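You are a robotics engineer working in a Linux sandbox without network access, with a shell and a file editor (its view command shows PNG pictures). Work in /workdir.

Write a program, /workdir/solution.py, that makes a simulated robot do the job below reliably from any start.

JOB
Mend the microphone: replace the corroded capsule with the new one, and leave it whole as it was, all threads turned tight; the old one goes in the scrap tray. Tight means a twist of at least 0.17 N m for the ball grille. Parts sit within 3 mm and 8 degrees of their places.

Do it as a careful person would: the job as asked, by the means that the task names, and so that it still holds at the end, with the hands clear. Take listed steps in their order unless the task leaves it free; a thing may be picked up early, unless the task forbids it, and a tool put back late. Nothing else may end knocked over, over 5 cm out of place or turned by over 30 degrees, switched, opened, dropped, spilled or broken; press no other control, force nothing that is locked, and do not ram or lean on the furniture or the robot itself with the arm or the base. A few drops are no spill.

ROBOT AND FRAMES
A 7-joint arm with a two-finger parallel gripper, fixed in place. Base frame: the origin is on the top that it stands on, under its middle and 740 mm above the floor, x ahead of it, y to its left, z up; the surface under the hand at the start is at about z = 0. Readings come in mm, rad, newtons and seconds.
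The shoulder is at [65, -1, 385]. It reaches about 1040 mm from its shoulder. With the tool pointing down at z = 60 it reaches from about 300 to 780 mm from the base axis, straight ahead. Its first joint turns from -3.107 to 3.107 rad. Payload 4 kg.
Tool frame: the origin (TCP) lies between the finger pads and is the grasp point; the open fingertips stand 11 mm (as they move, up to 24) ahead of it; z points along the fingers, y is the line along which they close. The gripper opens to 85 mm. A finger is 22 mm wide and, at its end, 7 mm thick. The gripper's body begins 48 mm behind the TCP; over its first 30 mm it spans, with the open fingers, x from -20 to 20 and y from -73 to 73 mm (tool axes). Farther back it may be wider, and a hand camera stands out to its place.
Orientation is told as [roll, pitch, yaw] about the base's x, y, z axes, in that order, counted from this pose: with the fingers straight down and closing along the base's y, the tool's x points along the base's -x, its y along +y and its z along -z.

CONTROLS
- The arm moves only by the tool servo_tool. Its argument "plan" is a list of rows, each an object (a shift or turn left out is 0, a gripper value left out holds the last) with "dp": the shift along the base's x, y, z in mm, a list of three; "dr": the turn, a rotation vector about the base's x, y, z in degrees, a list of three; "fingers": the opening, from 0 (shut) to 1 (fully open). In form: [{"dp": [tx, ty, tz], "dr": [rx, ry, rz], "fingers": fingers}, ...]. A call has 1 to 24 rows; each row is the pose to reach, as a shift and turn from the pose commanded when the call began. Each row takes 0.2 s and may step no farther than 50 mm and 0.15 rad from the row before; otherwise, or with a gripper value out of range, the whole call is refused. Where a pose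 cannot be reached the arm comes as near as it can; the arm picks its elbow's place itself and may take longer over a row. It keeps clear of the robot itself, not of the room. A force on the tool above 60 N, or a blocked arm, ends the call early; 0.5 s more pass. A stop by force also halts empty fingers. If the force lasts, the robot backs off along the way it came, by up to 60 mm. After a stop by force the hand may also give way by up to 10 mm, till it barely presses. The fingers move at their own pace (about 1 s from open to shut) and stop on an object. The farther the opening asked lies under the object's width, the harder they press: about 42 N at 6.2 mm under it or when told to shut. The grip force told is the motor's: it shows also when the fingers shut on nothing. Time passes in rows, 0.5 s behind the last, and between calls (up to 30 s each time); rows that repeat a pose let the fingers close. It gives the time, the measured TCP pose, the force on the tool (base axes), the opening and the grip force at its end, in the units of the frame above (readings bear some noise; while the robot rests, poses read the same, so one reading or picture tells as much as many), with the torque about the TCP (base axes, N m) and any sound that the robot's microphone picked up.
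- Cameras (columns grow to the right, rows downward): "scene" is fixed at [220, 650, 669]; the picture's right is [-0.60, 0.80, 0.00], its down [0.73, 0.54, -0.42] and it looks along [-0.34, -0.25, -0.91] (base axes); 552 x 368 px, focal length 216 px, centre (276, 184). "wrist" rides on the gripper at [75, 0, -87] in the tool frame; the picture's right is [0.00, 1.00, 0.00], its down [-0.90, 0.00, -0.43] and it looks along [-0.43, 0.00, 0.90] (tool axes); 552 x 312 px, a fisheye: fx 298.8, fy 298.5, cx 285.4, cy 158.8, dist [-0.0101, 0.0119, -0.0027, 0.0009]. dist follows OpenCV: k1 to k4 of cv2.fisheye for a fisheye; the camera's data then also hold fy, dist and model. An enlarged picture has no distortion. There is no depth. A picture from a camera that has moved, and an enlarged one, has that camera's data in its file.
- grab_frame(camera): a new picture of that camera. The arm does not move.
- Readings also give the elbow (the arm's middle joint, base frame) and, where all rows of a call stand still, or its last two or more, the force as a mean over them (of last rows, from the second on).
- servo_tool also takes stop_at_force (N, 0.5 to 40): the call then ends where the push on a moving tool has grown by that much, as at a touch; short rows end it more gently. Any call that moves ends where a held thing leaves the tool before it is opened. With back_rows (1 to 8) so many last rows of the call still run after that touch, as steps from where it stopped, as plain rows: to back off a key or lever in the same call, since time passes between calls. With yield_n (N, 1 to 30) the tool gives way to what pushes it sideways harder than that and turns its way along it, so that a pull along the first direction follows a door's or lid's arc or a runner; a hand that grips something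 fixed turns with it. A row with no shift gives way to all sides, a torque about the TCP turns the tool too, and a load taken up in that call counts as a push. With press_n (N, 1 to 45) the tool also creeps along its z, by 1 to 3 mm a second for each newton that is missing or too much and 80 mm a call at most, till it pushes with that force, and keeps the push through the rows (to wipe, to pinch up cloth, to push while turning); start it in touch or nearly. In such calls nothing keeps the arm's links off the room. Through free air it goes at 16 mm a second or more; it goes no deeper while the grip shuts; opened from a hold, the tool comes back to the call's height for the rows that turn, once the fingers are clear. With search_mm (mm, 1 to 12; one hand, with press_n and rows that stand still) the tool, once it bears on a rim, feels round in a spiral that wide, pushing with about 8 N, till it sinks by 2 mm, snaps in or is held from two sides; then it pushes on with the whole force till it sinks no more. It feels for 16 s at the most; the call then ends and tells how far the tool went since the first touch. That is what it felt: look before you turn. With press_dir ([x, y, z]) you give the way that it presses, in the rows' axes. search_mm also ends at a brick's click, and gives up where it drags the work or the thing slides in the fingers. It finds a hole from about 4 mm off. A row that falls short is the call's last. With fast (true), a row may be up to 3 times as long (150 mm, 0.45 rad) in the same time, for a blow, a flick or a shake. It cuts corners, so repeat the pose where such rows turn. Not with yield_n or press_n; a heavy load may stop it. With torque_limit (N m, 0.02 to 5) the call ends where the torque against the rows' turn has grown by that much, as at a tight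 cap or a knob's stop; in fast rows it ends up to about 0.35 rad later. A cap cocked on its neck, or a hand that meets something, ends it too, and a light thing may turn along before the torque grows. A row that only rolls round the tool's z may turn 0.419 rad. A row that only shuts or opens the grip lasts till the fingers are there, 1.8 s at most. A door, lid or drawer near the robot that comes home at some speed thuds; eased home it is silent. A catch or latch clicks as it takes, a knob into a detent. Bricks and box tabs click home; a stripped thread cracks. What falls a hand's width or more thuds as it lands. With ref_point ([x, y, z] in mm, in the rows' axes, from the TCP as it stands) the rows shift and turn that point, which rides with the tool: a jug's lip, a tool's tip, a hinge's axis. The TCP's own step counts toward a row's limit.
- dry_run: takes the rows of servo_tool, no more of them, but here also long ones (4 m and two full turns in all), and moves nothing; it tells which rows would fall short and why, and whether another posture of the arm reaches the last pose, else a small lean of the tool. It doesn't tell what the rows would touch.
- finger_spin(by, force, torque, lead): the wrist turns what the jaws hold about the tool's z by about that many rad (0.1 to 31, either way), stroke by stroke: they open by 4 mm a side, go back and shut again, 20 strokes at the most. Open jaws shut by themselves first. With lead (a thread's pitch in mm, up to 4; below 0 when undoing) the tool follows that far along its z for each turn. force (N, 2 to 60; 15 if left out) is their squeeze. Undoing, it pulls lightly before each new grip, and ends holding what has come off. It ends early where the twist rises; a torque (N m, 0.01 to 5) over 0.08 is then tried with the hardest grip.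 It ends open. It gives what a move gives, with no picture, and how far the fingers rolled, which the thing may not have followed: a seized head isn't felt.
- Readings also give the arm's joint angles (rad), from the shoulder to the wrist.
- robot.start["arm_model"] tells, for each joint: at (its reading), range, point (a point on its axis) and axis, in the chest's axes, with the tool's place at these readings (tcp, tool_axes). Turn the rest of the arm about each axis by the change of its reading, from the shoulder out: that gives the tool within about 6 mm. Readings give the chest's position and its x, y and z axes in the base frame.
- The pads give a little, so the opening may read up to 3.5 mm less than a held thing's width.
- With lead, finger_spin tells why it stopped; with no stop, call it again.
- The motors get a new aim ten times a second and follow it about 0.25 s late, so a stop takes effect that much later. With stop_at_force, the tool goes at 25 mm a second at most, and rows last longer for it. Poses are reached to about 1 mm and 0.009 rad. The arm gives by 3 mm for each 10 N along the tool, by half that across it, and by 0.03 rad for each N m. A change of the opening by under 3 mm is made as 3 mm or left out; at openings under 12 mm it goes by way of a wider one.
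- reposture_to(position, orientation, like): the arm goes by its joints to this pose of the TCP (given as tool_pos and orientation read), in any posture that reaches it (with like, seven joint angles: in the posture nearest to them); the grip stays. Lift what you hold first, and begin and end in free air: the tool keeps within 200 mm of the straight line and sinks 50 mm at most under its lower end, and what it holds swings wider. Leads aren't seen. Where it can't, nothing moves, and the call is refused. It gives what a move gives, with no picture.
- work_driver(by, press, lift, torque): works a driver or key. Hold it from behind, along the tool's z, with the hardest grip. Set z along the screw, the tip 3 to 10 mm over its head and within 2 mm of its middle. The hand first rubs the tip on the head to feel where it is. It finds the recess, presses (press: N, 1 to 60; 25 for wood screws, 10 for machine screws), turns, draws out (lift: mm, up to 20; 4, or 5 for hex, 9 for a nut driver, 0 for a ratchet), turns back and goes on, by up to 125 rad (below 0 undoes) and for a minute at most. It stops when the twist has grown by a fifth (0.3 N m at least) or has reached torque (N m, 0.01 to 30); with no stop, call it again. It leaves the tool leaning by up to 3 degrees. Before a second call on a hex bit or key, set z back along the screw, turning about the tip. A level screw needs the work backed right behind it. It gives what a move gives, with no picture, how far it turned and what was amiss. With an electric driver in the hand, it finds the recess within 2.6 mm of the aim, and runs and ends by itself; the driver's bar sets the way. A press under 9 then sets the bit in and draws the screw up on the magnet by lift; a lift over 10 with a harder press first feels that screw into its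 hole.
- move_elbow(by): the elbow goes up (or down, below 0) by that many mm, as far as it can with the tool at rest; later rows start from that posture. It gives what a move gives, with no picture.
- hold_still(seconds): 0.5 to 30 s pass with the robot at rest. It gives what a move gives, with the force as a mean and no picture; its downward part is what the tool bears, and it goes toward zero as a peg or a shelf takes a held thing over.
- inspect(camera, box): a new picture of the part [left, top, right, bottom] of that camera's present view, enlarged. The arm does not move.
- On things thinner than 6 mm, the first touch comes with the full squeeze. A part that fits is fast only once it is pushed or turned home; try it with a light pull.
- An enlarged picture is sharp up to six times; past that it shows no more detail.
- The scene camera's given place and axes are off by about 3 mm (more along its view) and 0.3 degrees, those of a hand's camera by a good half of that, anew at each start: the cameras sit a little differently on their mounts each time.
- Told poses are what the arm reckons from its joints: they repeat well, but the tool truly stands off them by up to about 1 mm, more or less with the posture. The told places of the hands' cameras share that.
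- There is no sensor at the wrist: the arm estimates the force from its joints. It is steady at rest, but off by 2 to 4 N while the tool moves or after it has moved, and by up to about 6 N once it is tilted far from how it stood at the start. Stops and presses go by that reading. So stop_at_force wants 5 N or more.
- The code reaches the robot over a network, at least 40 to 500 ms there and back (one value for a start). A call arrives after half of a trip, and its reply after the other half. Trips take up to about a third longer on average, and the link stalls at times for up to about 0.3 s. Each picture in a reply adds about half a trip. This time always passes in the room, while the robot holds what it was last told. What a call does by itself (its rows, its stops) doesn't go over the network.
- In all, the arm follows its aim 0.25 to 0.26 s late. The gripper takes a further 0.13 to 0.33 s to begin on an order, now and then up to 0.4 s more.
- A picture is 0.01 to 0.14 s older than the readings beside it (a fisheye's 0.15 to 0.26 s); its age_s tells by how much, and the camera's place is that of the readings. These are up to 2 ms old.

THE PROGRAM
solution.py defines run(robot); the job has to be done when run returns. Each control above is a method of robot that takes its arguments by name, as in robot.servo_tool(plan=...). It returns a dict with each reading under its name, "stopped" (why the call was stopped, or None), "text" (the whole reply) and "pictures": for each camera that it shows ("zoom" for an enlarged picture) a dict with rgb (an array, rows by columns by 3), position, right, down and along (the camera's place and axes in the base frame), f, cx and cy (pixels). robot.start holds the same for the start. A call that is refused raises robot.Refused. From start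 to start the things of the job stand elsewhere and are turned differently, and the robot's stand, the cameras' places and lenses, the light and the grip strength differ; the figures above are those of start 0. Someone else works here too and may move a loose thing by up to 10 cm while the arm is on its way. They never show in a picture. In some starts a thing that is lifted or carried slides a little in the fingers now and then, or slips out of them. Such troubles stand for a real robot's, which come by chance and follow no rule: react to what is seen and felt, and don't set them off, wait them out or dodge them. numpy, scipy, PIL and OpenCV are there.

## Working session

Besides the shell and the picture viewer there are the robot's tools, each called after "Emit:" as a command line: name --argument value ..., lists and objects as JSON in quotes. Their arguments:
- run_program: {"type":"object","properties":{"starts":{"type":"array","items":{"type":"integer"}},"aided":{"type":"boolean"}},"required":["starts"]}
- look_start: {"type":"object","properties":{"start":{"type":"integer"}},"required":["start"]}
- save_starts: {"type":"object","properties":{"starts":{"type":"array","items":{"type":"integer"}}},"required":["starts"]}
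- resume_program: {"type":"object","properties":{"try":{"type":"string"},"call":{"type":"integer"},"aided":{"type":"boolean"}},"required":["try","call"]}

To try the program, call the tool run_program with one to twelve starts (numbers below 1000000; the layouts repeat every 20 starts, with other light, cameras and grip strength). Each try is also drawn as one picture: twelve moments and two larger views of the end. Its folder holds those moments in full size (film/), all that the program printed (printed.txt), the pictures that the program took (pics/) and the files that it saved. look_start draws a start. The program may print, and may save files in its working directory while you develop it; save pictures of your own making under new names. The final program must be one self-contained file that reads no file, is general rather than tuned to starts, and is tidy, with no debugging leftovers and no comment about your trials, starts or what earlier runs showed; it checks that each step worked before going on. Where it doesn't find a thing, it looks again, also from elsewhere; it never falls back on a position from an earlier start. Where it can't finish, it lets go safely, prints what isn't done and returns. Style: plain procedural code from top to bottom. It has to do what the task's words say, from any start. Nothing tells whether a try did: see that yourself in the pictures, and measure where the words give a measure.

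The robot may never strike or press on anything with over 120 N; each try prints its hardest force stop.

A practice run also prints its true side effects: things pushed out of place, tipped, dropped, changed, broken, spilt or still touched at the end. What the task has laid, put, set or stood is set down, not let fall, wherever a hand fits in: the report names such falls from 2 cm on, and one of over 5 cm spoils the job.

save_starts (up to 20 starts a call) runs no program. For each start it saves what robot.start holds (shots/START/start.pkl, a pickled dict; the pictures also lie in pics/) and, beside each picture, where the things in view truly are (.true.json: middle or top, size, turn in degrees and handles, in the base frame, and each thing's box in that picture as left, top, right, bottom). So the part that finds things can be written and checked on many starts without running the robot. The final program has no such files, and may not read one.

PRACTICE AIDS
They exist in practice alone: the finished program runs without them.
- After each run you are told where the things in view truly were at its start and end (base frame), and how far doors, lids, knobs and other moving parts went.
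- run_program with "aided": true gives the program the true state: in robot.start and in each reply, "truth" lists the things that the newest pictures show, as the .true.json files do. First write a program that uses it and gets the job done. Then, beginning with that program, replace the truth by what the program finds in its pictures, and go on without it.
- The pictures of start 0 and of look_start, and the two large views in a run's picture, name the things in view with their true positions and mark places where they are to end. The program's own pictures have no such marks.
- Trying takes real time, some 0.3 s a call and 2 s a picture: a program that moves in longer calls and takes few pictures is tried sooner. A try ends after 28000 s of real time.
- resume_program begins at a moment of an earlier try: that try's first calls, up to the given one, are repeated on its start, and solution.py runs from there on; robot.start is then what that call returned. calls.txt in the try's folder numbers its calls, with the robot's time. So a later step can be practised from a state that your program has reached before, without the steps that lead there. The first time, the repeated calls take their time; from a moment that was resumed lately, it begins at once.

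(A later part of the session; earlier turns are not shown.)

```bash
cd /workdir && ls && wc -l p1.py p2.py p3.py p4.py && cat p4.py
```

```text
core.py
dev.py
drop.py
kin.py
lib.py
m.py
mk.sh
off.py
old
p1.py
p2.py
p3.py
p4.py
p8.py
p9.py
pics
pr.sh
runs
shots
solution.py
start0
stress.py
tile.py
verify.py
vlog.py
  221 p1.py
  204 p2.py
  592 p3.py
  711 p4.py
 1728 total


# ---------------------------------------------------------------- picking up and setting down

def grip_point(name, place, axes, margin):
    """The TCP's place for gripping the part, with the fingertips this far over what it rests on."""
    grip = GRIPS[name]
    point = place.middle + place.axis * grip.point * (abs(place.axis @ axes[:, 1]) < 0.7)
    lowest = place.middle[2] - rest_height(name, place.axis) + margin
    ahead = tip_length(grip.width) + (lowest + 11 * abs(axes[2, 0]) - point[2]) / -axes[2, 2]
    return point - axes[:, 2] * np.clip(ahead, grip.ahead, tip_length(grip.width) - 2)


def width_across(name, axis):
    """The part's width between the fingers, with its axis given in the tool's axes."""
    sideways = np.array([np.hypot(axis[0], axis[2]), 0.0, axis[1]])
    return rest_height(name, sideways) + rest_height(name, -sideways)


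def weigh(job, heights, points, p, heading, lean, leeway=0.0):
    """The option of holding the hand so, with a cost: infinite where it would not reach, would
    come lower than the relief by more than the leeway, or would bring the arm near the shelf."""
    axes, wound = attitude(heading, lean), abs(wrap(heading - bearing(p)))
    option, extent = SimpleNamespace(p=p, heading=heading, lean=lean, axes=axes, cost=np.inf), stretch(p, axes)
    if wound > (150 if abs(lean) < 10 else 100) or not (290 if leeway else 370) < extent < WRIST_REACH:
        return option
    room = headroom(job, heights, points, p, axes)
    if room.min() < -leeway:
        return option
    spare = min(shelf_room(job, p + UP * over, axes) for over in (0, 70))
    if spare > 20:
        failures = sum(np.linalg.norm(flat(p - q)) < 30 and angle_between(axes, a) < 25 for q, a in job.shunned)
        option.cost = (max(0, 30 - room.min()) / 10 + np.sqrt(np.sum(room < 0)) * 2 + max(0, 90 - spare) / 20
                       + max(0, abs(extent - 570) - 90) / 40 + max(0, 370 - extent) / 10 + wound / 100 + 2 * failures)
    return option


def cheapest(job, options):
    """The best of the options that the arm can get to, or None."""
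    tried = []
    for option in sorted((o for o in options if np.isfinite(o.cost)), key=lambda o: o.cost):
        if len(tried) < 12 and all(np.linalg.norm(option.p - t.p) > 45 or angle_between(option.axes, t.axes) > 20
                                   for t in tried):
            if in_reach(job, option.p, option.axes):
                return option
            tried.append(option)
    return None


def turning_attitudes(axis):
    """The headings and leans from which a part that is not upright can be turned toward upright."""
    half = min(tilt_of(axis), 90.0) / 2
    return [(heading_of(axis), half), (heading_of(axis) + 180, -half)]


def choose_grip(job, name, place, aim):
    """The way to take a resting part, or None. The aim is 'straight' (from right above), 'turn'
    (so that it can be set down more upright) or 'any', for which the fingers may close on it
    askew and feel their way down beside low things."""
    leans = {"straight": [0], "turn": [45, -45], "any": [0, 20, -20, 40, -40]}[aim]
    standing = not 8 < tilt_of(place.axis) < 172
    first = bearing(place.middle) if standing else heading_of(place.axis)
    attitudes = [(first + turn, lean) for turn in range(0, 360, 15) for lean in leans]
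    if aim == "turn" and not standing:
        attitudes = turning_attitudes(place.axis)
    fits = [(18, 2.5)]
    if aim == "any":
        fits = [(spare, margin) for spare in (18, 10) for margin in (2.5, 0.35 * GRIPS[name].width)]
    heights, options = relief(job, without=name), []
    for heading, lean in attitudes:
        axes = attitude(heading, lean)
        width, askew = width_across(name, axes.T @ place.axis), abs(place.axis @ axes[:, 1])
        for spare, margin in fits if name == "grille" or not 0.52 < askew < 0.96 else ():
            option = weigh(job, heights, hull(width + spare), grip_point(name, place, axes, margin),
                           heading, lean, 22.0 * (aim == "any"))
            option.cost += abs(lean) / 20 + (lean > 0) + 3 * (askew > 0.2) + (18 - spare + margin) / 3
            option.opening, option.margin = width + spare, margin
            options.append(option)
    return cheapest(job, options)


def close_on(job, name, place):
    """Shuts the fingers on the part and notes how it sits in them: they square up all but the
    round grille. The foam filter is only pinched."""
    axis = job.axes.T @ place.axis
    if name != "grille" or abs(axis[1]) < 0.2:
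        axis = unit(axis * ([0, 1, 0] if abs(axis[1]) > 0.7 else [1, 0, 1]))
    width, middle = width_across(name, axis), job.axes.T @ (place.middle - job.tcp) * [1, 0, 1]
    if not -11 < fingers(job, width - max(GRIPS[name].squeeze, 3.0 * (name in job.stack))) - width < 4:
        let_go(job)
        job.lost = name
        raise Setback(f"the fingers missed the {name}")
    job.held = SimpleNamespace(name=name, middle=middle, axis=axis, width=width, bias=None)


def pick_up(job, name, upright):
    """Finds the part and takes it. With upright, the grip is one from right above if it stands
    on its foot and else one that can turn it; returns whether it is the former."""
    for _ in range(24):
        place = whereabouts(job, name)
        stands = tilt_of(place.axis) < 8
        wanted = choose_grip(job, name, place, "straight" if stands else "turn") if upright else None
        grip = wanted or choose_grip(job, name, place, "any")
        seen = None
        if grip:
            fingers(job, grip.opening)
            travel(job, grip.p + UP * (24 + grip.opening / 2), grip.axes)
            seen = see_resting(job, name, place.middle)
        if seen is None:
            job.shunned += [(grip.p, grip.axes)] if grip else []
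            del job.places[name]
            continue
        job.places[name] = seen
        job.searches.pop(name, None)
        if np.linalg.norm(seen.middle - place.middle) > 6 or seen.axis @ place.axis < np.cos(np.radians(7)):
            continue
        turn = wrap(heading_of(seen.axis) - heading_of(place.axis)) if 30 < tilt_of(seen.axis) < 150 else 0.0
        axes = attitude(grip.heading + turn, grip.lean)
        target = grip_point(name, seen, axes, grip.margin)
        line_up(job, target + UP * (10 + grip.opening / 2), axes)
        if feel(job, target, 7.0) > 3:
            job.shunned.append((target, axes))
            move(job, job.tcp + UP * 40)
            continue
        close_on(job, name, seen)
        job.vacated |= hidden_by(job, name)
        del job.places[name]
        check_held(job)
        move(job, job.tcp + UP * 25, step=10.0)
        return bool(wanted) and stands
    raise Setback(f"the {name} could not be taken")


def resting_lean(job):
    """The lean that brings the held part to the most upright way of resting within easy reach."""
    axis = job.held.axis
    if abs(axis[1]) > 0.19:
        return 0.0
    in_hand, lying = np.degrees(np.arctan2(axis[0], -axis[2])), GRIPS[job.held.name].lying
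    leans = [wrap(tilt - in_hand) for tilt in (0.0, lying, -lying, 180.0)]
    return next((lean for lean in leans if abs(lean) < 53), min(leans, key=abs))


def touchdown(job, spot, axes):
    """The TCP's place at which the held part rests on this spot."""
    return spot + UP * rest_height(job.held.name, axes @ job.held.axis) - axes @ job.held.middle


def turning_cost(job, heights, points, spot, axis):
    """What it will cost to take the held part up again for turning, if it is laid down so or a little off."""
    name = job.held.name
    place = SimpleNamespace(middle=spot + UP * rest_height(name, axis), axis=axis)
    return min(max(weigh(job, heights, points, grip_point(name, place, attitude(heading + off, lean), 2.5) - UP * 6,
                         heading + off, lean).cost for off in (-7, 7)) + (lean > 0)
               for heading, lean in turning_attitudes(axis))


def choose_spot(job):
    """The way to set the held part on a roomy bare spot near the microphone."""
    heights, lean = relief(job), resting_lean(job)
    room = ndimage.distance_transform_edt(heights == 0) * CELL
    spots, room = job.cells[::6, ::6].reshape(-1, 3), room[::6, ::6].ravel()
    reach = np.linalg.norm(spots - flat(SHOULDER), axis=1)
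    costs = (np.linalg.norm(spots - job.mic, axis=1) + 0.3 * np.linalg.norm(spots - flat(job.tcp), axis=1)
             + 4 * np.maximum(0, 85 - room) + 2.5 * np.maximum(0, abs(reach - 560) - 50)) / 25
    costs[(room < 45) | (reach < 400) | (reach > 690)] = np.inf
    points, options, least = hull(job.reading["gripper_width"] + 18, job.held), [], np.inf
    for index in np.argsort(costs)[:min(400, np.isfinite(costs).sum())]:
        if costs[index] > least + 1.5:
            break
        spot = spots[index]
        for heading in bearing(spot) + np.arange(-135, 136, 15):
            option = weigh(job, heights, points, touchdown(job, spot, attitude(heading, lean)), heading, lean)
            option.cost, option.spot = option.cost + costs[index], spot
            axis = option.axes @ job.held.axis
            if np.isfinite(option.cost) and 30 < tilt_of(axis) < 150:
                option.cost += min(turning_cost(job, heights, points, spot, axis), 25.0)
            options.append(option)
            least = min(least, option.cost)
    best = cheapest(job, options)
    if best is None:
        raise Setback(f"no room is seen on the table for the {job.held.name}")
    return best


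def is_bare(job, spot):
    """Whether the hand camera shows mat at the spot, beside the held part and the fingers."""
    picture = snapshot(job)
    points = level_grid(spot, 36.0, 4.0)
    rays = unit(points - picture["position"]) @ job.axes
    tint, inside = sample(picture["tint"], project(picture, points))
    shown = inside & (rays[:, 0] / rays[:, 2] > -0.42)
    return np.sum(shown & (likeness(tint, "mat") < 0.2)) < 12


def put_down(job, spot, axes):
    """Lowers the held part onto the spot and lets go there, unless something is in the way."""
    name = job.held.name
    move(job, touchdown(job, spot, axes) + UP * 10, axes)
    if feel(job, touchdown(job, spot, axes) - UP * (1.0 if name == "filter" else 3.0), 5.0, 6.0) > 10:
        job.shunned.append((job.tcp, axes))
        move(job, job.tcp + UP * 40)
        return False
    middle, axis = held_pose(job)
    axis = UP if tilt_of(axis) < 15 else axis
    job.places[name] = SimpleNamespace(middle=flat(middle) + UP * (spot[2] + rest_height(name, axis)), axis=axis)
    let_go(job)
    move(job, job.tcp + UP * 45, step=15.0)
    return True


def set_down(job):
    """Sets the held part on a free spot of the table, as upright as this grip allows. Each way
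    that was tried counts against choosing it again, so the same regrasp does not go on for ever."""
    for _ in range(4):
        option = choose_spot(job)
        job.shunned.append((option.p, option.axes))
        travel(job, option.p + UP * 70, option.axes)
        if is_bare(job, option.spot):
            move(job, option.p + UP * 18, option.axes, 20.0)
            check_held(job)
            if put_down(job, option.spot, attitude(option.heading, resting_lean(job))):
                return
        survey(job)
    raise Setback(f"the {job.held.name} could not be set down")


def pick_upright(job, name):
    """Ends holding the part from right above, after standing it on its foot if need be."""
    for _ in range(6):
        if pick_up(job, name, upright=True):
            return
        set_down(job)
    raise Setback(f"the {name} could not be stood upright")


# ---------------------------------------------------------------- the scrap tray

def over_tray(job, point):
    return bool(job.tray) and cv2.pointPolygonTest(job.tray.box, tuple(map(float, point[:2])), True) > 8


def go_over_tray(job):
    """Finds the tray and takes the hand over it, leaning where the tray is far; returns that attitude."""
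    for further in (None, (), (), [job.mic + 240 * level(bearing(job.mic) + turn) for turn in (90, 270, 0)], ()):
        if job.tray is None and further is not None:
            survey(job, further)
        if job.tray is None:
            continue
        middle, heights = job.tray.middle, relief(job, without="old capsule")
        points = hull(GRIPS["old capsule"].width + 16, job.held)
        options = []
        for heading in bearing(middle) + np.arange(-135, 136, 15):
            for lean in (0, -15, -30, -45, 15, 30):
                axes = attitude(heading, lean)
                p = touchdown(job, middle + UP * 5, axes) if job.held else middle + UP * 45
                options.append(weigh(job, heights, points, p, heading, lean))
                options[-1].cost += abs(lean) / 20
        option = cheapest(job, options)
        if option is None:
            raise Setback("the hand cannot get into the scrap tray")
        travel(job, option.p - option.axes[:, 2] * 150, option.axes)
        job.tray = spot_tray(snapshot(job), middle)
        if job.tray and np.linalg.norm(job.tray.middle - middle) < 12:
            return option.axes
        job.tray = None
    raise Setback("the scrap tray is nowhere to be seen")


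def put_in_tray(job):
    """Sets the held part down on the scrap tray's floor."""
    axes = go_over_tray(job)
    floor = job.tray.middle + UP * 4
    move(job, touchdown(job, floor, axes) + UP * 32, axes, 25.0)
    check_held(job)
    if not put_down(job, floor, axes):
        raise Setback("something is in the way in the scrap tray")


def is_in_tray(job):
    """Whether the hand camera shows the old capsule within the tray's walls."""
    go_over_tray(job)
    seen = see_resting(job, "old capsule", job.tray.middle + UP * 16, 45.0)
    if seen:
        job.places["old capsule"] = seen
    return bool(seen) and over_tray(job, seen.middle)


# ---------------------------------------------------------------- finding the microphone

def sight_grille(job, picture, reach):
    """One sighting of the grille for the calibration: where the camera was and where it saw it."""
    seen = see_seated(job, "grille", reach, picture, height_slack=2.0)
    if seen:
        job.sightings.append((picture["position"], job.axes, seen.middle - picture["position"]))
    return seen


def calibrate(job):
    """Solves for the microphone's axis and the hand camera's mounting error from the sightings."""
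    def misses(x):
        grille, turn = np.array([x[0], x[1], SEATS["grille"]]), Rotation.from_rotvec(x[5:])
        terms = [x[2:5] / 1.8, x[5:] / np.radians(0.2)]
        for eye, axes, sight in job.sightings:
            sight = axes @ turn.apply(axes.T @ sight)
            miss = eye + axes @ x[2:5] + sight - grille
            terms += [np.cross(miss, unit(sight)) / (0.0015 * np.linalg.norm(sight)),
< truncated 50 characters >* sight @ sight)]]
        return np.concatenate(terms)

    x = least_squares(misses, np.concatenate([job.mic[:2], np.zeros(6)]), loss="soft_l1", f_scale=2.0,
                      x_scale=[1] * 5 + [0.005] * 3).x
    job.mic, job.camera_error = flat(x), x[2:]


def holder_leads(job):
    """Places where the holder may be: from the first pictures, then from a sweep of the table."""
    def ranked(pictures):
        found = [lead for picture in pictures for lead in spot_holders(prepare(dict(picture)))]
        return [middle for _, middle in sorted(found, key=lambda lead: -lead[0])[:3]]

    first = bearing(job.tcp)
    yield from ranked(job.robot.start["pictures"].values())
    for turn in (0, 25, -25):
        yield from ranked(look_further(job, SHOULDER + 480 * level(first + turn)))


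def find_microphone(job):
    """Finds the microphone, calibrates the hand camera on its grille and maps the table."""
    if job.stack:
        return
    for job.mic in holder_leads(job):
        job.sightings = []
        straighten(job, job.mic)
        side = 1 if job.reading["joint angles"][6] > 0 else -1
        move(job, lookout(job.mic), attitude(bearing(job.mic) + side * 135))
        seen = sight_grille(job, close_up(job, job.mic + UP * SEATS["grille"], 85), 50.0)
        if seen:
            job.mic = flat(seen.middle)
            break
    else:
        raise Unfinished("the microphone is nowhere to be seen")
    pictures = []
    for picture in look_round(job, job.mic):
        sight_grille(job, picture, 6.0)
        pictures.append(picture)
    for turn, back in ((-135, 0), (-45, 55), (45, 0), (135, 55)):
        heading = bearing(job.mic) + side * turn
        move(job, job.mic + UP * 205 - level(heading) * back, attitude(heading))
        sight_grille(job, close_up(job, job.mic + UP * SEATS["grille"], 38), 6.0)
    if len(job.sightings) < 6:
        raise Setback("the grille cannot be made out")
    calibrate(job)
    map_table(job, pictures)
    find_wall(job)
    job.stack = ["socket", "old capsule", "filter", "grille"]
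    for place in candidates(job, "new capsule")[:1]:
        job.places["new capsule"] = place


# ---------------------------------------------------------------- work at the microphone

def work_attitude(job, lean=0.0):
    return attitude(bearing(job.mic), lean)


def hover(job, name):
    """Holds the open hand over the part's seat."""
    fingers(job, GRIPS[name].width + 22)
    travel(job, job.mic + UP * (SEATS[name] + 65), work_attitude(job))
    raise_elbow(job)


def sits(job, name, seen, play):
    """Whether the part was seen upright on the microphone's axis, at most this far over its seat."""
    return (bool(seen) and tilt_of(seen.axis) < 6.5 and -2.5 < seen.middle[2] - SEATS[name] < play
            and np.linalg.norm(flat(seen.middle) - job.mic) < 3.5)


def is_home(job, name):
    hover(job, name)
    return sits(job, name, see_on_top(job, name), 1.8)


def check_top(job, name):
    """Looks for the part on the microphone; notes it as seated, or as a loose part if it is askew."""
    seen = see_on_top(job, name)
    if sits(job, name, seen, 2.5 if name == "filter" else 5.5):
        job.stack.append(name)
    elif seen:
        job.places[name] = seen
    return bool(seen)


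def grip_seated(job, name):
    """Takes hold of the uppermost part on the microphone."""
    hover(job, name)
    seen = see_on_top(job, name)
    if seen is None:
        raise Setback(f"the {name} is not to be seen on the microphone")
    if name != "filter" and sits(job, name, seen, 1.2):
        job.mic = flat(seen.middle)
    target = job.mic + UP * (seen.middle[2] + GRIPS[name].point + GRIPS[name].ahead)
    line_up(job, target + UP * 30, work_attitude(job))
    if feel(job, target, 7.0) > 3:
        raise Setback(f"the fingers do not get round the {name}")
    close_on(job, name, seen)


def unscrew(job):
    """Turns the gripped grille till it has come off its thread."""
    held, job.held = job.held, None
    for _ in range(5):
        if "come off" in (act(job, "finger_spin", by=-31, force=40, lead=-THREAD_PITCH)["stopped"] or ""):
            held.middle, held.axis, held.bias, job.held = UP * 4, -UP, np.zeros(3), held
            return
    raise Unfinished("the grille does not come off its thread")


def thrust(job, distance, give=0.3):
    """Shifts the aim up or down. Under load the arm also gives along its length, so the aim
    moves that way too, which keeps the force upright."""
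    return nudge(job, (UP + give * level(bearing(job.mic))) * distance)


def pull_capsule(job):
    """Pulls the gripped capsule out of its snap fit."""
    start, rest, pulled = job.tcp[2], job.reading["force"][2], 0.0
    job.heard = ""
    while "pop" not in job.heard and (job.tcp[2] < start + 3 or rest - job.reading["force"][2] > 8):
        pulled += 2.5
        if thrust(job, 2.5, 0.15)["stopped"] or rest - job.reading["force"][2] > 54 or pulled > 55:
            thrust(job, -pulled, 0.15)
            let_go(job)
            raise Setback("the capsule does not come out")
    line_up(job, job.mic + UP * (start + 9), work_attitude(job))


def take_off(job):
    """Takes the uppermost part off the microphone and ends holding it."""
    name = job.stack[-1]
    grip_seated(job, name)
    if name == "grille":
        unscrew(job)
    elif name != "filter":
        pull_capsule(job)
    job.stack.pop()
    foot = held_pose(job)[0][2] + corners(name)[0, 1]
    move(job, job.tcp + UP * (seated_top(job.stack[-1]) + 12 - foot), step=8.0)
    check_held(job)


def bring_over(job):
    """Brings the held part's foot onto the microphone's axis, just over the part that it goes on.
    For the close fits that part is sighted first, from the same posture."""
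    name, under = job.held.name, job.stack[-1]

    def pose(gap):
        axes = work_attitude(job, resting_lean(job))
        return job.mic + UP * (seated_top(under) + gap - corners(name)[0, 1]) - axes @ job.held.middle, axes

    if name != "grille":
        travel(job, *pose(55))
        raise_elbow(job)
        check_held(job)
        seen = see_seated(job, under)
        if seen is None:
            raise Setback(f"the {under} is not to be seen on the microphone")
        job.mic = flat(seen.middle)
    travel(job, *pose(14))
    raise_elbow(job)
    check_held(job)
    if abs(resting_lean(job)) > 12:
        raise Setback(f"the {name} has turned in the fingers")
    line_up(job, *pose(4))


def sink(job):
    """Lowers the held part till a touch and returns how far over its seat it then is."""
    seat, foam = SEATS[job.held.name], job.held.name == "filter"
    depth = 0.0 if foam else 2.0
    feel(job, job.tcp + UP * (seat - depth - held_pose(job)[0][2]), 5.0 if foam else 7.0, depth + 4.5)
    check_held(job)
    return held_pose(job)[0][2] - seat


def seat_held(job):
    """Lowers the held part onto its seat, lifting it and aiming anew where it catches on the rim."""
    name = job.held.name
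    near = 10.0 if name == "filter" else 5.5
    for _ in range(3):
        bring_over(job)
        over = sink(job)
        if over > near:
            if name != "filter":
                act(job, "servo_tool", plan=[{}] * 3, press_n=10, search_mm=3)
            over = sink(job)
        if over < near:
            return
        move(job, job.tcp + UP * 35, step=10.0)
    raise Setback(f"the {name} does not go onto its seat")


def put_on(job, name):
    """Leaves the part upright on its seat, not yet pressed or turned home."""
    if name in job.stack:
        return
    pick_upright(job, name)
    job.heard = ""
    seat_held(job)
    let_go(job)
    job.lost = name
    hover(job, name)
    if check_top(job, name):
        job.lost = None
    if name not in job.stack:
        raise Setback(f"the {name} does not sit right")


def press_capsule(job):
    """Pushes the capsule home with the shut fingertips; returns whether it snapped in."""
    top = seated_top("new capsule") + tip_length(0)
    travel(job, job.mic + UP * (top + 14), work_attitude(job))
    fingers(job, 0)
    for _ in range(2):
        if "snap" in job.heard:
            break
        line_up(job, job.mic + UP * (top + 8), work_attitude(job))
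        feel(job, job.mic + UP * (top - 3), 6.0, 6.0)
        rest, pushed = job.reading["force"][2], 0.0
        while "snap" not in job.heard and job.reading["force"][2] - rest < 50 and pushed < 60:
            pushed += 2.5
            if thrust(job, -2.5)["stopped"]:
                break
        thrust(job, pushed)
        move(job, job.mic + UP * (top + 14), step=10.0)
    return "snap" in job.heard


def twist_held(job):
    """Grips the grille hard and returns the twist with which it resists being turned further."""
    fingers(job, 0)
    rest, twist = job.reading["wrist_torque"][2], 0.0
    for _ in range(20):
        twist = nudge(job, (0, 0, 0), (0, 0, -0.5))["wrist_torque"][2] - rest
        if twist > TIGHTEN_TO:
            break
    fingers(job, GRIPS["grille"].width + 22)
    return twist


def screw_on(job):
    """Turns the gripped grille down its thread, gently at first in case it is crossed, and
    tightens it; returns the twist measured at the end."""
    job.held = None
    if act(job, "finger_spin", by=11, force=20, torque=0.08, lead=THREAD_PITCH)["stopped"]:
        return 0.0
    for _ in range(5):
        if act(job, "finger_spin", by=31, force=20, torque=TIGHTEN_TO, lead=THREAD_PITCH)["stopped"]:
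            twist = twist_held(job)
            if twist > TIGHTEN_TO:
                return twist
    return 0.0


# ---------------------------------------------------------------- the job's steps
# Each step returns at once if its work is done, so after a setback they are all gone through again.

def open_microphone(job):
    for name in ("grille", "filter"):
        if name in job.places and job.places[name].middle[2] > SEATS["socket"] and not job.snapped:
            pick_up(job, name, upright=False)
            set_down(job)
        elif "old capsule" in job.stack and job.stack[-1] == name:
            take_off(job)
            set_down(job)


def scrap_old_capsule(job):
    if job.scrapped:
        return
    for name in ("grille", "filter", "new capsule"):
        if name in job.places and over_tray(job, job.places[name].middle):
            pick_up(job, name, upright=False)
            set_down(job)
    if "old capsule" in job.stack:
        take_off(job)
    elif not over_tray(job, whereabouts(job, "old capsule").middle):
        pick_up(job, "old capsule", upright=False)
    if job.held:
        put_in_tray(job)
    job.scrapped = is_in_tray(job)
    if not job.scrapped:
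        job.lost = "old capsule"
        raise Setback("the old capsule is not to be seen in the tray")


def fit_new_capsule(job):
    if job.snapped:
        return
    put_on(job, "new capsule")
    job.snapped = press_capsule(job) and is_home(job, "new capsule")
    if not job.snapped:
        take_off(job)
        raise Setback("the new capsule did not snap in")


def fit_filter(job):
    put_on(job, "filter")


def fit_grille(job):
    put_on(job, "grille")
    grip_seated(job, "grille")
    twist = screw_on(job)
    if twist < TIGHTEN_TO or not is_home(job, "grille"):
        take_off(job)
        raise Setback("the grille did not screw home")
    print(f"The grille holds a twist of {twist:.2f} N m.")


def withdraw(job):
    """Sets down what is still held, lets go of anything else and takes the hand up."""
    if job.held:
        move(job, job.tcp + UP * 30, step=10.0)
        set_down(job)
    elif job.reading["grip_force"] > 5:
        let_go(job)
    try:
        rise(job)
    except Setback:
        if job.tcp[2] < 200:
            raise
    if job.tcp[2] < SURVEY_HEIGHT - 40 or abs(job.reading["joint angles"][2]) > 1.2:
        straighten(job, job.mic)


def take_stock(job):
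    """Looks again at the microphone and the table, and for a part that has gone astray."""
    if not job.stack:
        return
    job.searches = {}
    job.places.pop(job.lost, None)
    travel(job, job.mic + UP * 250, work_attitude(job))
    if job.lost and job.lost not in job.stack and check_top(job, job.lost):
        job.lost = None
    elif job.stack[-1] != "socket" and not see_on_top(job, job.stack[-1]) and see_seated(job, job.stack[-2]):
        job.lost = job.stack.pop()
    survey(job)
    if job.lost and job.lost not in job.stack:
        for place in candidates(job, job.lost)[:1]:
            job.places[job.lost] = place
    job.lost = None


STEPS = [("find the microphone", find_microphone),
         ("take off the grille and the pop filter", open_microphone),
         ("put the old capsule in the scrap tray", scrap_old_capsule),
         ("fit the new capsule", fit_new_capsule),
         ("put the pop filter back", fit_filter),
         ("screw the grille tight", fit_grille)]


def begin(robot):
    """What the program knows as it goes."""
    job = SimpleNamespace(
        robot=robot,
        heard="",                   # sounds since they were last cleared
        camera_error=np.zeros(6),   # shift and turn of the hand camera on its mount
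        stack=[],                   # the parts on the microphone, from the bottom up
        places={},                  # the poses of the loose parts
        held=None,                  # the part in the fingers and its pose in the tool's axes
        lost=None,                  # the part to look for after a setback
        searches={},                # the searches under way, by part
        shunned=[],                 # poses of the hand that were tried before
        pictures=[],                # of the last survey
        once_clear=np.zeros((int(2 * MAP_REACH / CELL) + 1,) * 2, bool),
        wall=None, tray=None, scrapped=False, snapped=False)
    note(job, robot.start)
    job.mic = flat(job.tcp)
    picture = robot.start["pictures"]["wrist"]
    job.lens = with_camera(picture, job.axes.T @ (picture["position"] - job.tcp), job.axes.T @ camera_axes(picture))
    return job


def run(robot):
    job, done = begin(robot), 0
    for attempt in range(ATTEMPTS):
        try:
            if attempt:
                withdraw(job)
                take_stock(job)
            for done, (_, step) in enumerate(STEPS):
                step(job)
            done = len(STEPS)
            break
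        except (Setback, robot.Refused) as setback:
            print(f"Setback: {setback}.")
            if job.reading["clock"] > TIME_LIMIT:
                break
        except Unfinished as reason:
            print(f"Stopped: {reason}.")
            break
    for _ in range(3):
        try:
            withdraw(job)
            break
        except (Setback, Unfinished, robot.Refused) as reason:
            print(f"The hand did not withdraw: {reason}.")
    left = [what for what, _ in STEPS[done:]]
    print(f"Not done: {'; '.join(left)}." if left else "The microphone is mended.")
```

```bash
cd /workdir && cat drop.py && cat pr.sh && cat mk.sh && cat p9.py
```

```text
# harness
TIME_LIMIT=1700

_follow=follow
_H=dict(rng=None,left={'grille':1,'filter':2,'old capsule':1,'new capsule':2})
def follow(job, poses, **options):
    if _H['rng'] is None: _H['rng']=np.random.default_rng(int(job.robot.start['pictures']['wrist']['rgb'].sum())+int(_tm.time()))
    rng=_H['rng']; h=job.held
    if h and not options and _H['left'][h.name]>0 and np.linalg.norm(poses[-1][0]-job.tcp)>8:
        k=int(rng.integers(len(poses)))+1
        near=np.linalg.norm(flat(poses[k-1][0])-job.mic)<60
        if rng.random()<(0.2 if near else 0.07):
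            _H['left'][h.name]-=1
            _follow(job,poses[:k]); w=job.reading['gripper_width']
            print('HARNESS drops',h.name,(job.tcp-job.mic).round())
            fingers(job,w+14); fingers(job,w-1 if h.name=='filter' else 0)
            return 'the held thing left the tool'
    return _follow(job,poses,**options)
# usage: pr.sh RUN START [grep -v pattern]
sed -e 's/array(//g; s/np.float64(//g; s/\])/]/g' -e "s/('seen-belief',/s-b/; s/('true-belief',/t-b/" /workdir/runs/$(printf %03d $1)_start$2/dev.txt | grep -v "${3:-ZZZ}" | cut -c1-${4:-190}
cd /workdir
cat p1.py p2.py p3.py p4.py > core.py
if [ "$1" = final ]; then cp core.py solution.py; else cat core.py p9.py $1 > solution.py; fi
python3 -c "import ast;ast.parse(open('/workdir/solution.py').read())"


# ---------------------------------------------------------------- development wrapper
import pickle as _pk, time as _tm
np.set_printoptions(precision=1,suppress=True,linewidth=200)
_D=dict(truth={},log=[],job=None,pic=None)
_N={'grille':'ball grille','filter':'pop filter','old capsule':'corroded capsule','new capsule':'new capsule'}
import builtins as _b
_F=open('dev.txt','w'); _OUT=[]
def print(*a):
    _b.print(*a,file=_F,flush=True)
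    if a and isinstance(a[0],str) and a[0][:1] not in ' #': _OUT.append(' '.join(map(str,a))[:100])
class _Rob:
    def __init__(s,r): s.r=r; s.start=r.start; s.Refused=r.Refused; s.n=0
    def __getattr__(s,k):
        def f(**kw):
            s.n+=1
            try: r=getattr(s.r,k)(**kw)
            except s.r.Refused as e: print('   REFUSED',k,e); raise
            if k in('inspect','grab_frame'): _D['truth']={t['name']:t for t in r.get('truth',[]) if 'centre' in t}
            st=r.get('stopped')
            if k=='dry_run':
                if 'every row is in reach' not in r['text']: print('   #%d dry'%s.n,r['text'][:200].replace('\n',' '))
            elif (st and 'as much as was asked' not in st) or r.get('heard') or k in('finger_spin','reposture_to') or 'search_mm' in kw:
                print('   #%d t%.0f'%(s.n,r['clock']),k,(st or '')[:90],'|',r.get('heard',''),r.get('fingers rolled',''),r['tool_pos'],r['force'],r['gripper_width'])
            return r
        return f
def _w(name,post=None,pre=False):
    f=globals()[name]
    def g(*a,**k):
        job=_D['job']=a[0] if isinstance(a[0],SimpleNamespace) else _D['job']
        if pre: print('#%d t%.0f %s'%(job.robot.n,job.reading['clock'],name),[x for x in a[1:] if isinstance(x,str)],'q',np.array(job.reading['joint angles']))
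        r=f(*a,**k)
        if post: post(r,*a,**k)
        return r
    globals()[name]=g
def _p(picture): return {k:v for k,v in picture.items() if k!='tint'}
def _see(kind):
    def post(r,job,name,*a,**k):
        t=_D['truth'].get(_N.get(name))
        _D['log'].append(dict(name=name,kind=kind,pic=_p(_D['pic']),res=r,truth=t,n=job.robot.n,tcp=job.tcp,axes=job.axes,args=[x for x in a if not isinstance(x,dict)],mic=job.mic,stack=list(job.stack)))
        if job.stack: print('   %s#%d'%(kind,job.robot.n),name,None if r is None else '%s tilt %.1f sh %.2f'%(r.middle,tilt_of(r.axis),r.share),'| true',t and (t['centre'],t['tilt']))
    return post
_w('placed',lambda r,job,p:_D.update(pic=r))
_w('see_seated',_see('seated')); _w('see_on_top',_see('top')); _w('see_resting',_see('rest'))
def _sh(r,job):
    t=_D['truth'].get(_N[job.held.name]); h=job.held
    res=r and SimpleNamespace(middle=job.tcp+job.axes@r[0],axis=job.axes@r[1],share=0)
    _D['log'].append(dict(name=h.name,kind='held',pic=_p(_D['pic']),res=res,truth=t,n=job.robot.n,tcp=job.tcp,axes=job.axes,belief=(h.middle,h.axis),w=job.reading['gripper_width']))
    print('   held#%d'%job.robot.n,h.name,'w',job.reading['gripper_width'],r and ('seen-belief',r[0]-h.middle,'turn %.1f'%np.degrees(np.cross(h.axis,r[1])[1])),t and ('true-belief',job.axes.T@(np.array(t['centre'])-job.tcp)-h.middle,'tilt',round(tilt_of(job.axes@h.axis)),t['tilt']))
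_w('see_held',_sh)
for _n in 'take_off withdraw take_stock survey pick_up set_down put_in_tray bring_over press_capsule screw_on'.split(): _w(_n,pre=True)
_w('calibrate',lambda r,job:print('   calib',job.mic,job.camera_error[:3],np.degrees(job.camera_error[3:]),len(job.sightings)))
_w('candidates',lambda r,job,n,*a:print('   cand',n,[(c.middle.round().tolist(),round(heading_of(c.axis)),round(tilt_of(c.axis))) for c in r[:3]]))
_w('choose_grip',lambda r,job,n,p,aim:print('   grip',n,aim,r and (round(r.heading),round(r.lean),r.opening,r.margin,round(r.cost,1)),'bearing',round(bearing(p.middle))))
_w('choose_spot',lambda r,job:print('   spot',r.spot.round(),round(r.heading),round(r.lean),round(r.cost,1)))
_w('sink',lambda r,job,*a,**k:print('   sink over %.1f'%r,job.tcp,job.reading['force']))
_w('twist_held',lambda r,job:print('   twist %.2f'%r))
_w('is_bare',lambda r,job,s:r or print('   not bare',s))
def _mp(r,job,pics):
    _D['log'].append(dict(name='map',kind='map',pics=[_p(p) for p in pics],mic=job.mic,truth=_D['truth'],n=job.robot.n,places=dict(job.places),stack=list(job.stack))); print('   tray',job.tray and job.tray.middle)
_w('map_table',_mp)
def _act(r,job,control,**k):
    room=shelf_room(job,job.tcp,job.axes,[swivel_of(job)])
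    if room<40 or (control=='move_elbow' and room<120): print('   room#%d'%job.robot.n,control,len(k.get('plan',[])),'room %.0f swivel %.0f'%(room,swivel_of(job)),job.tcp,np.array(job.reading['joint angles']))
_w('act',_act)
_main=run
def run(robot):
    try: _main(_Rob(robot))
    finally: _pk.dump(_D['log'],open('log.pkl','wb')); print('cpu',round(_tm.process_time())); _b.print(' | '.join(_OUT))
def begin_resumed(robot):
    st = dict(robot.start)
    if 'wrist' not in st.get('pictures', {}):
        st = robot.hold_still(seconds=1.0); st['pictures'] = robot.grab_frame(camera='wrist')['pictures']
    robot.start = st
    return begin(robot)
```

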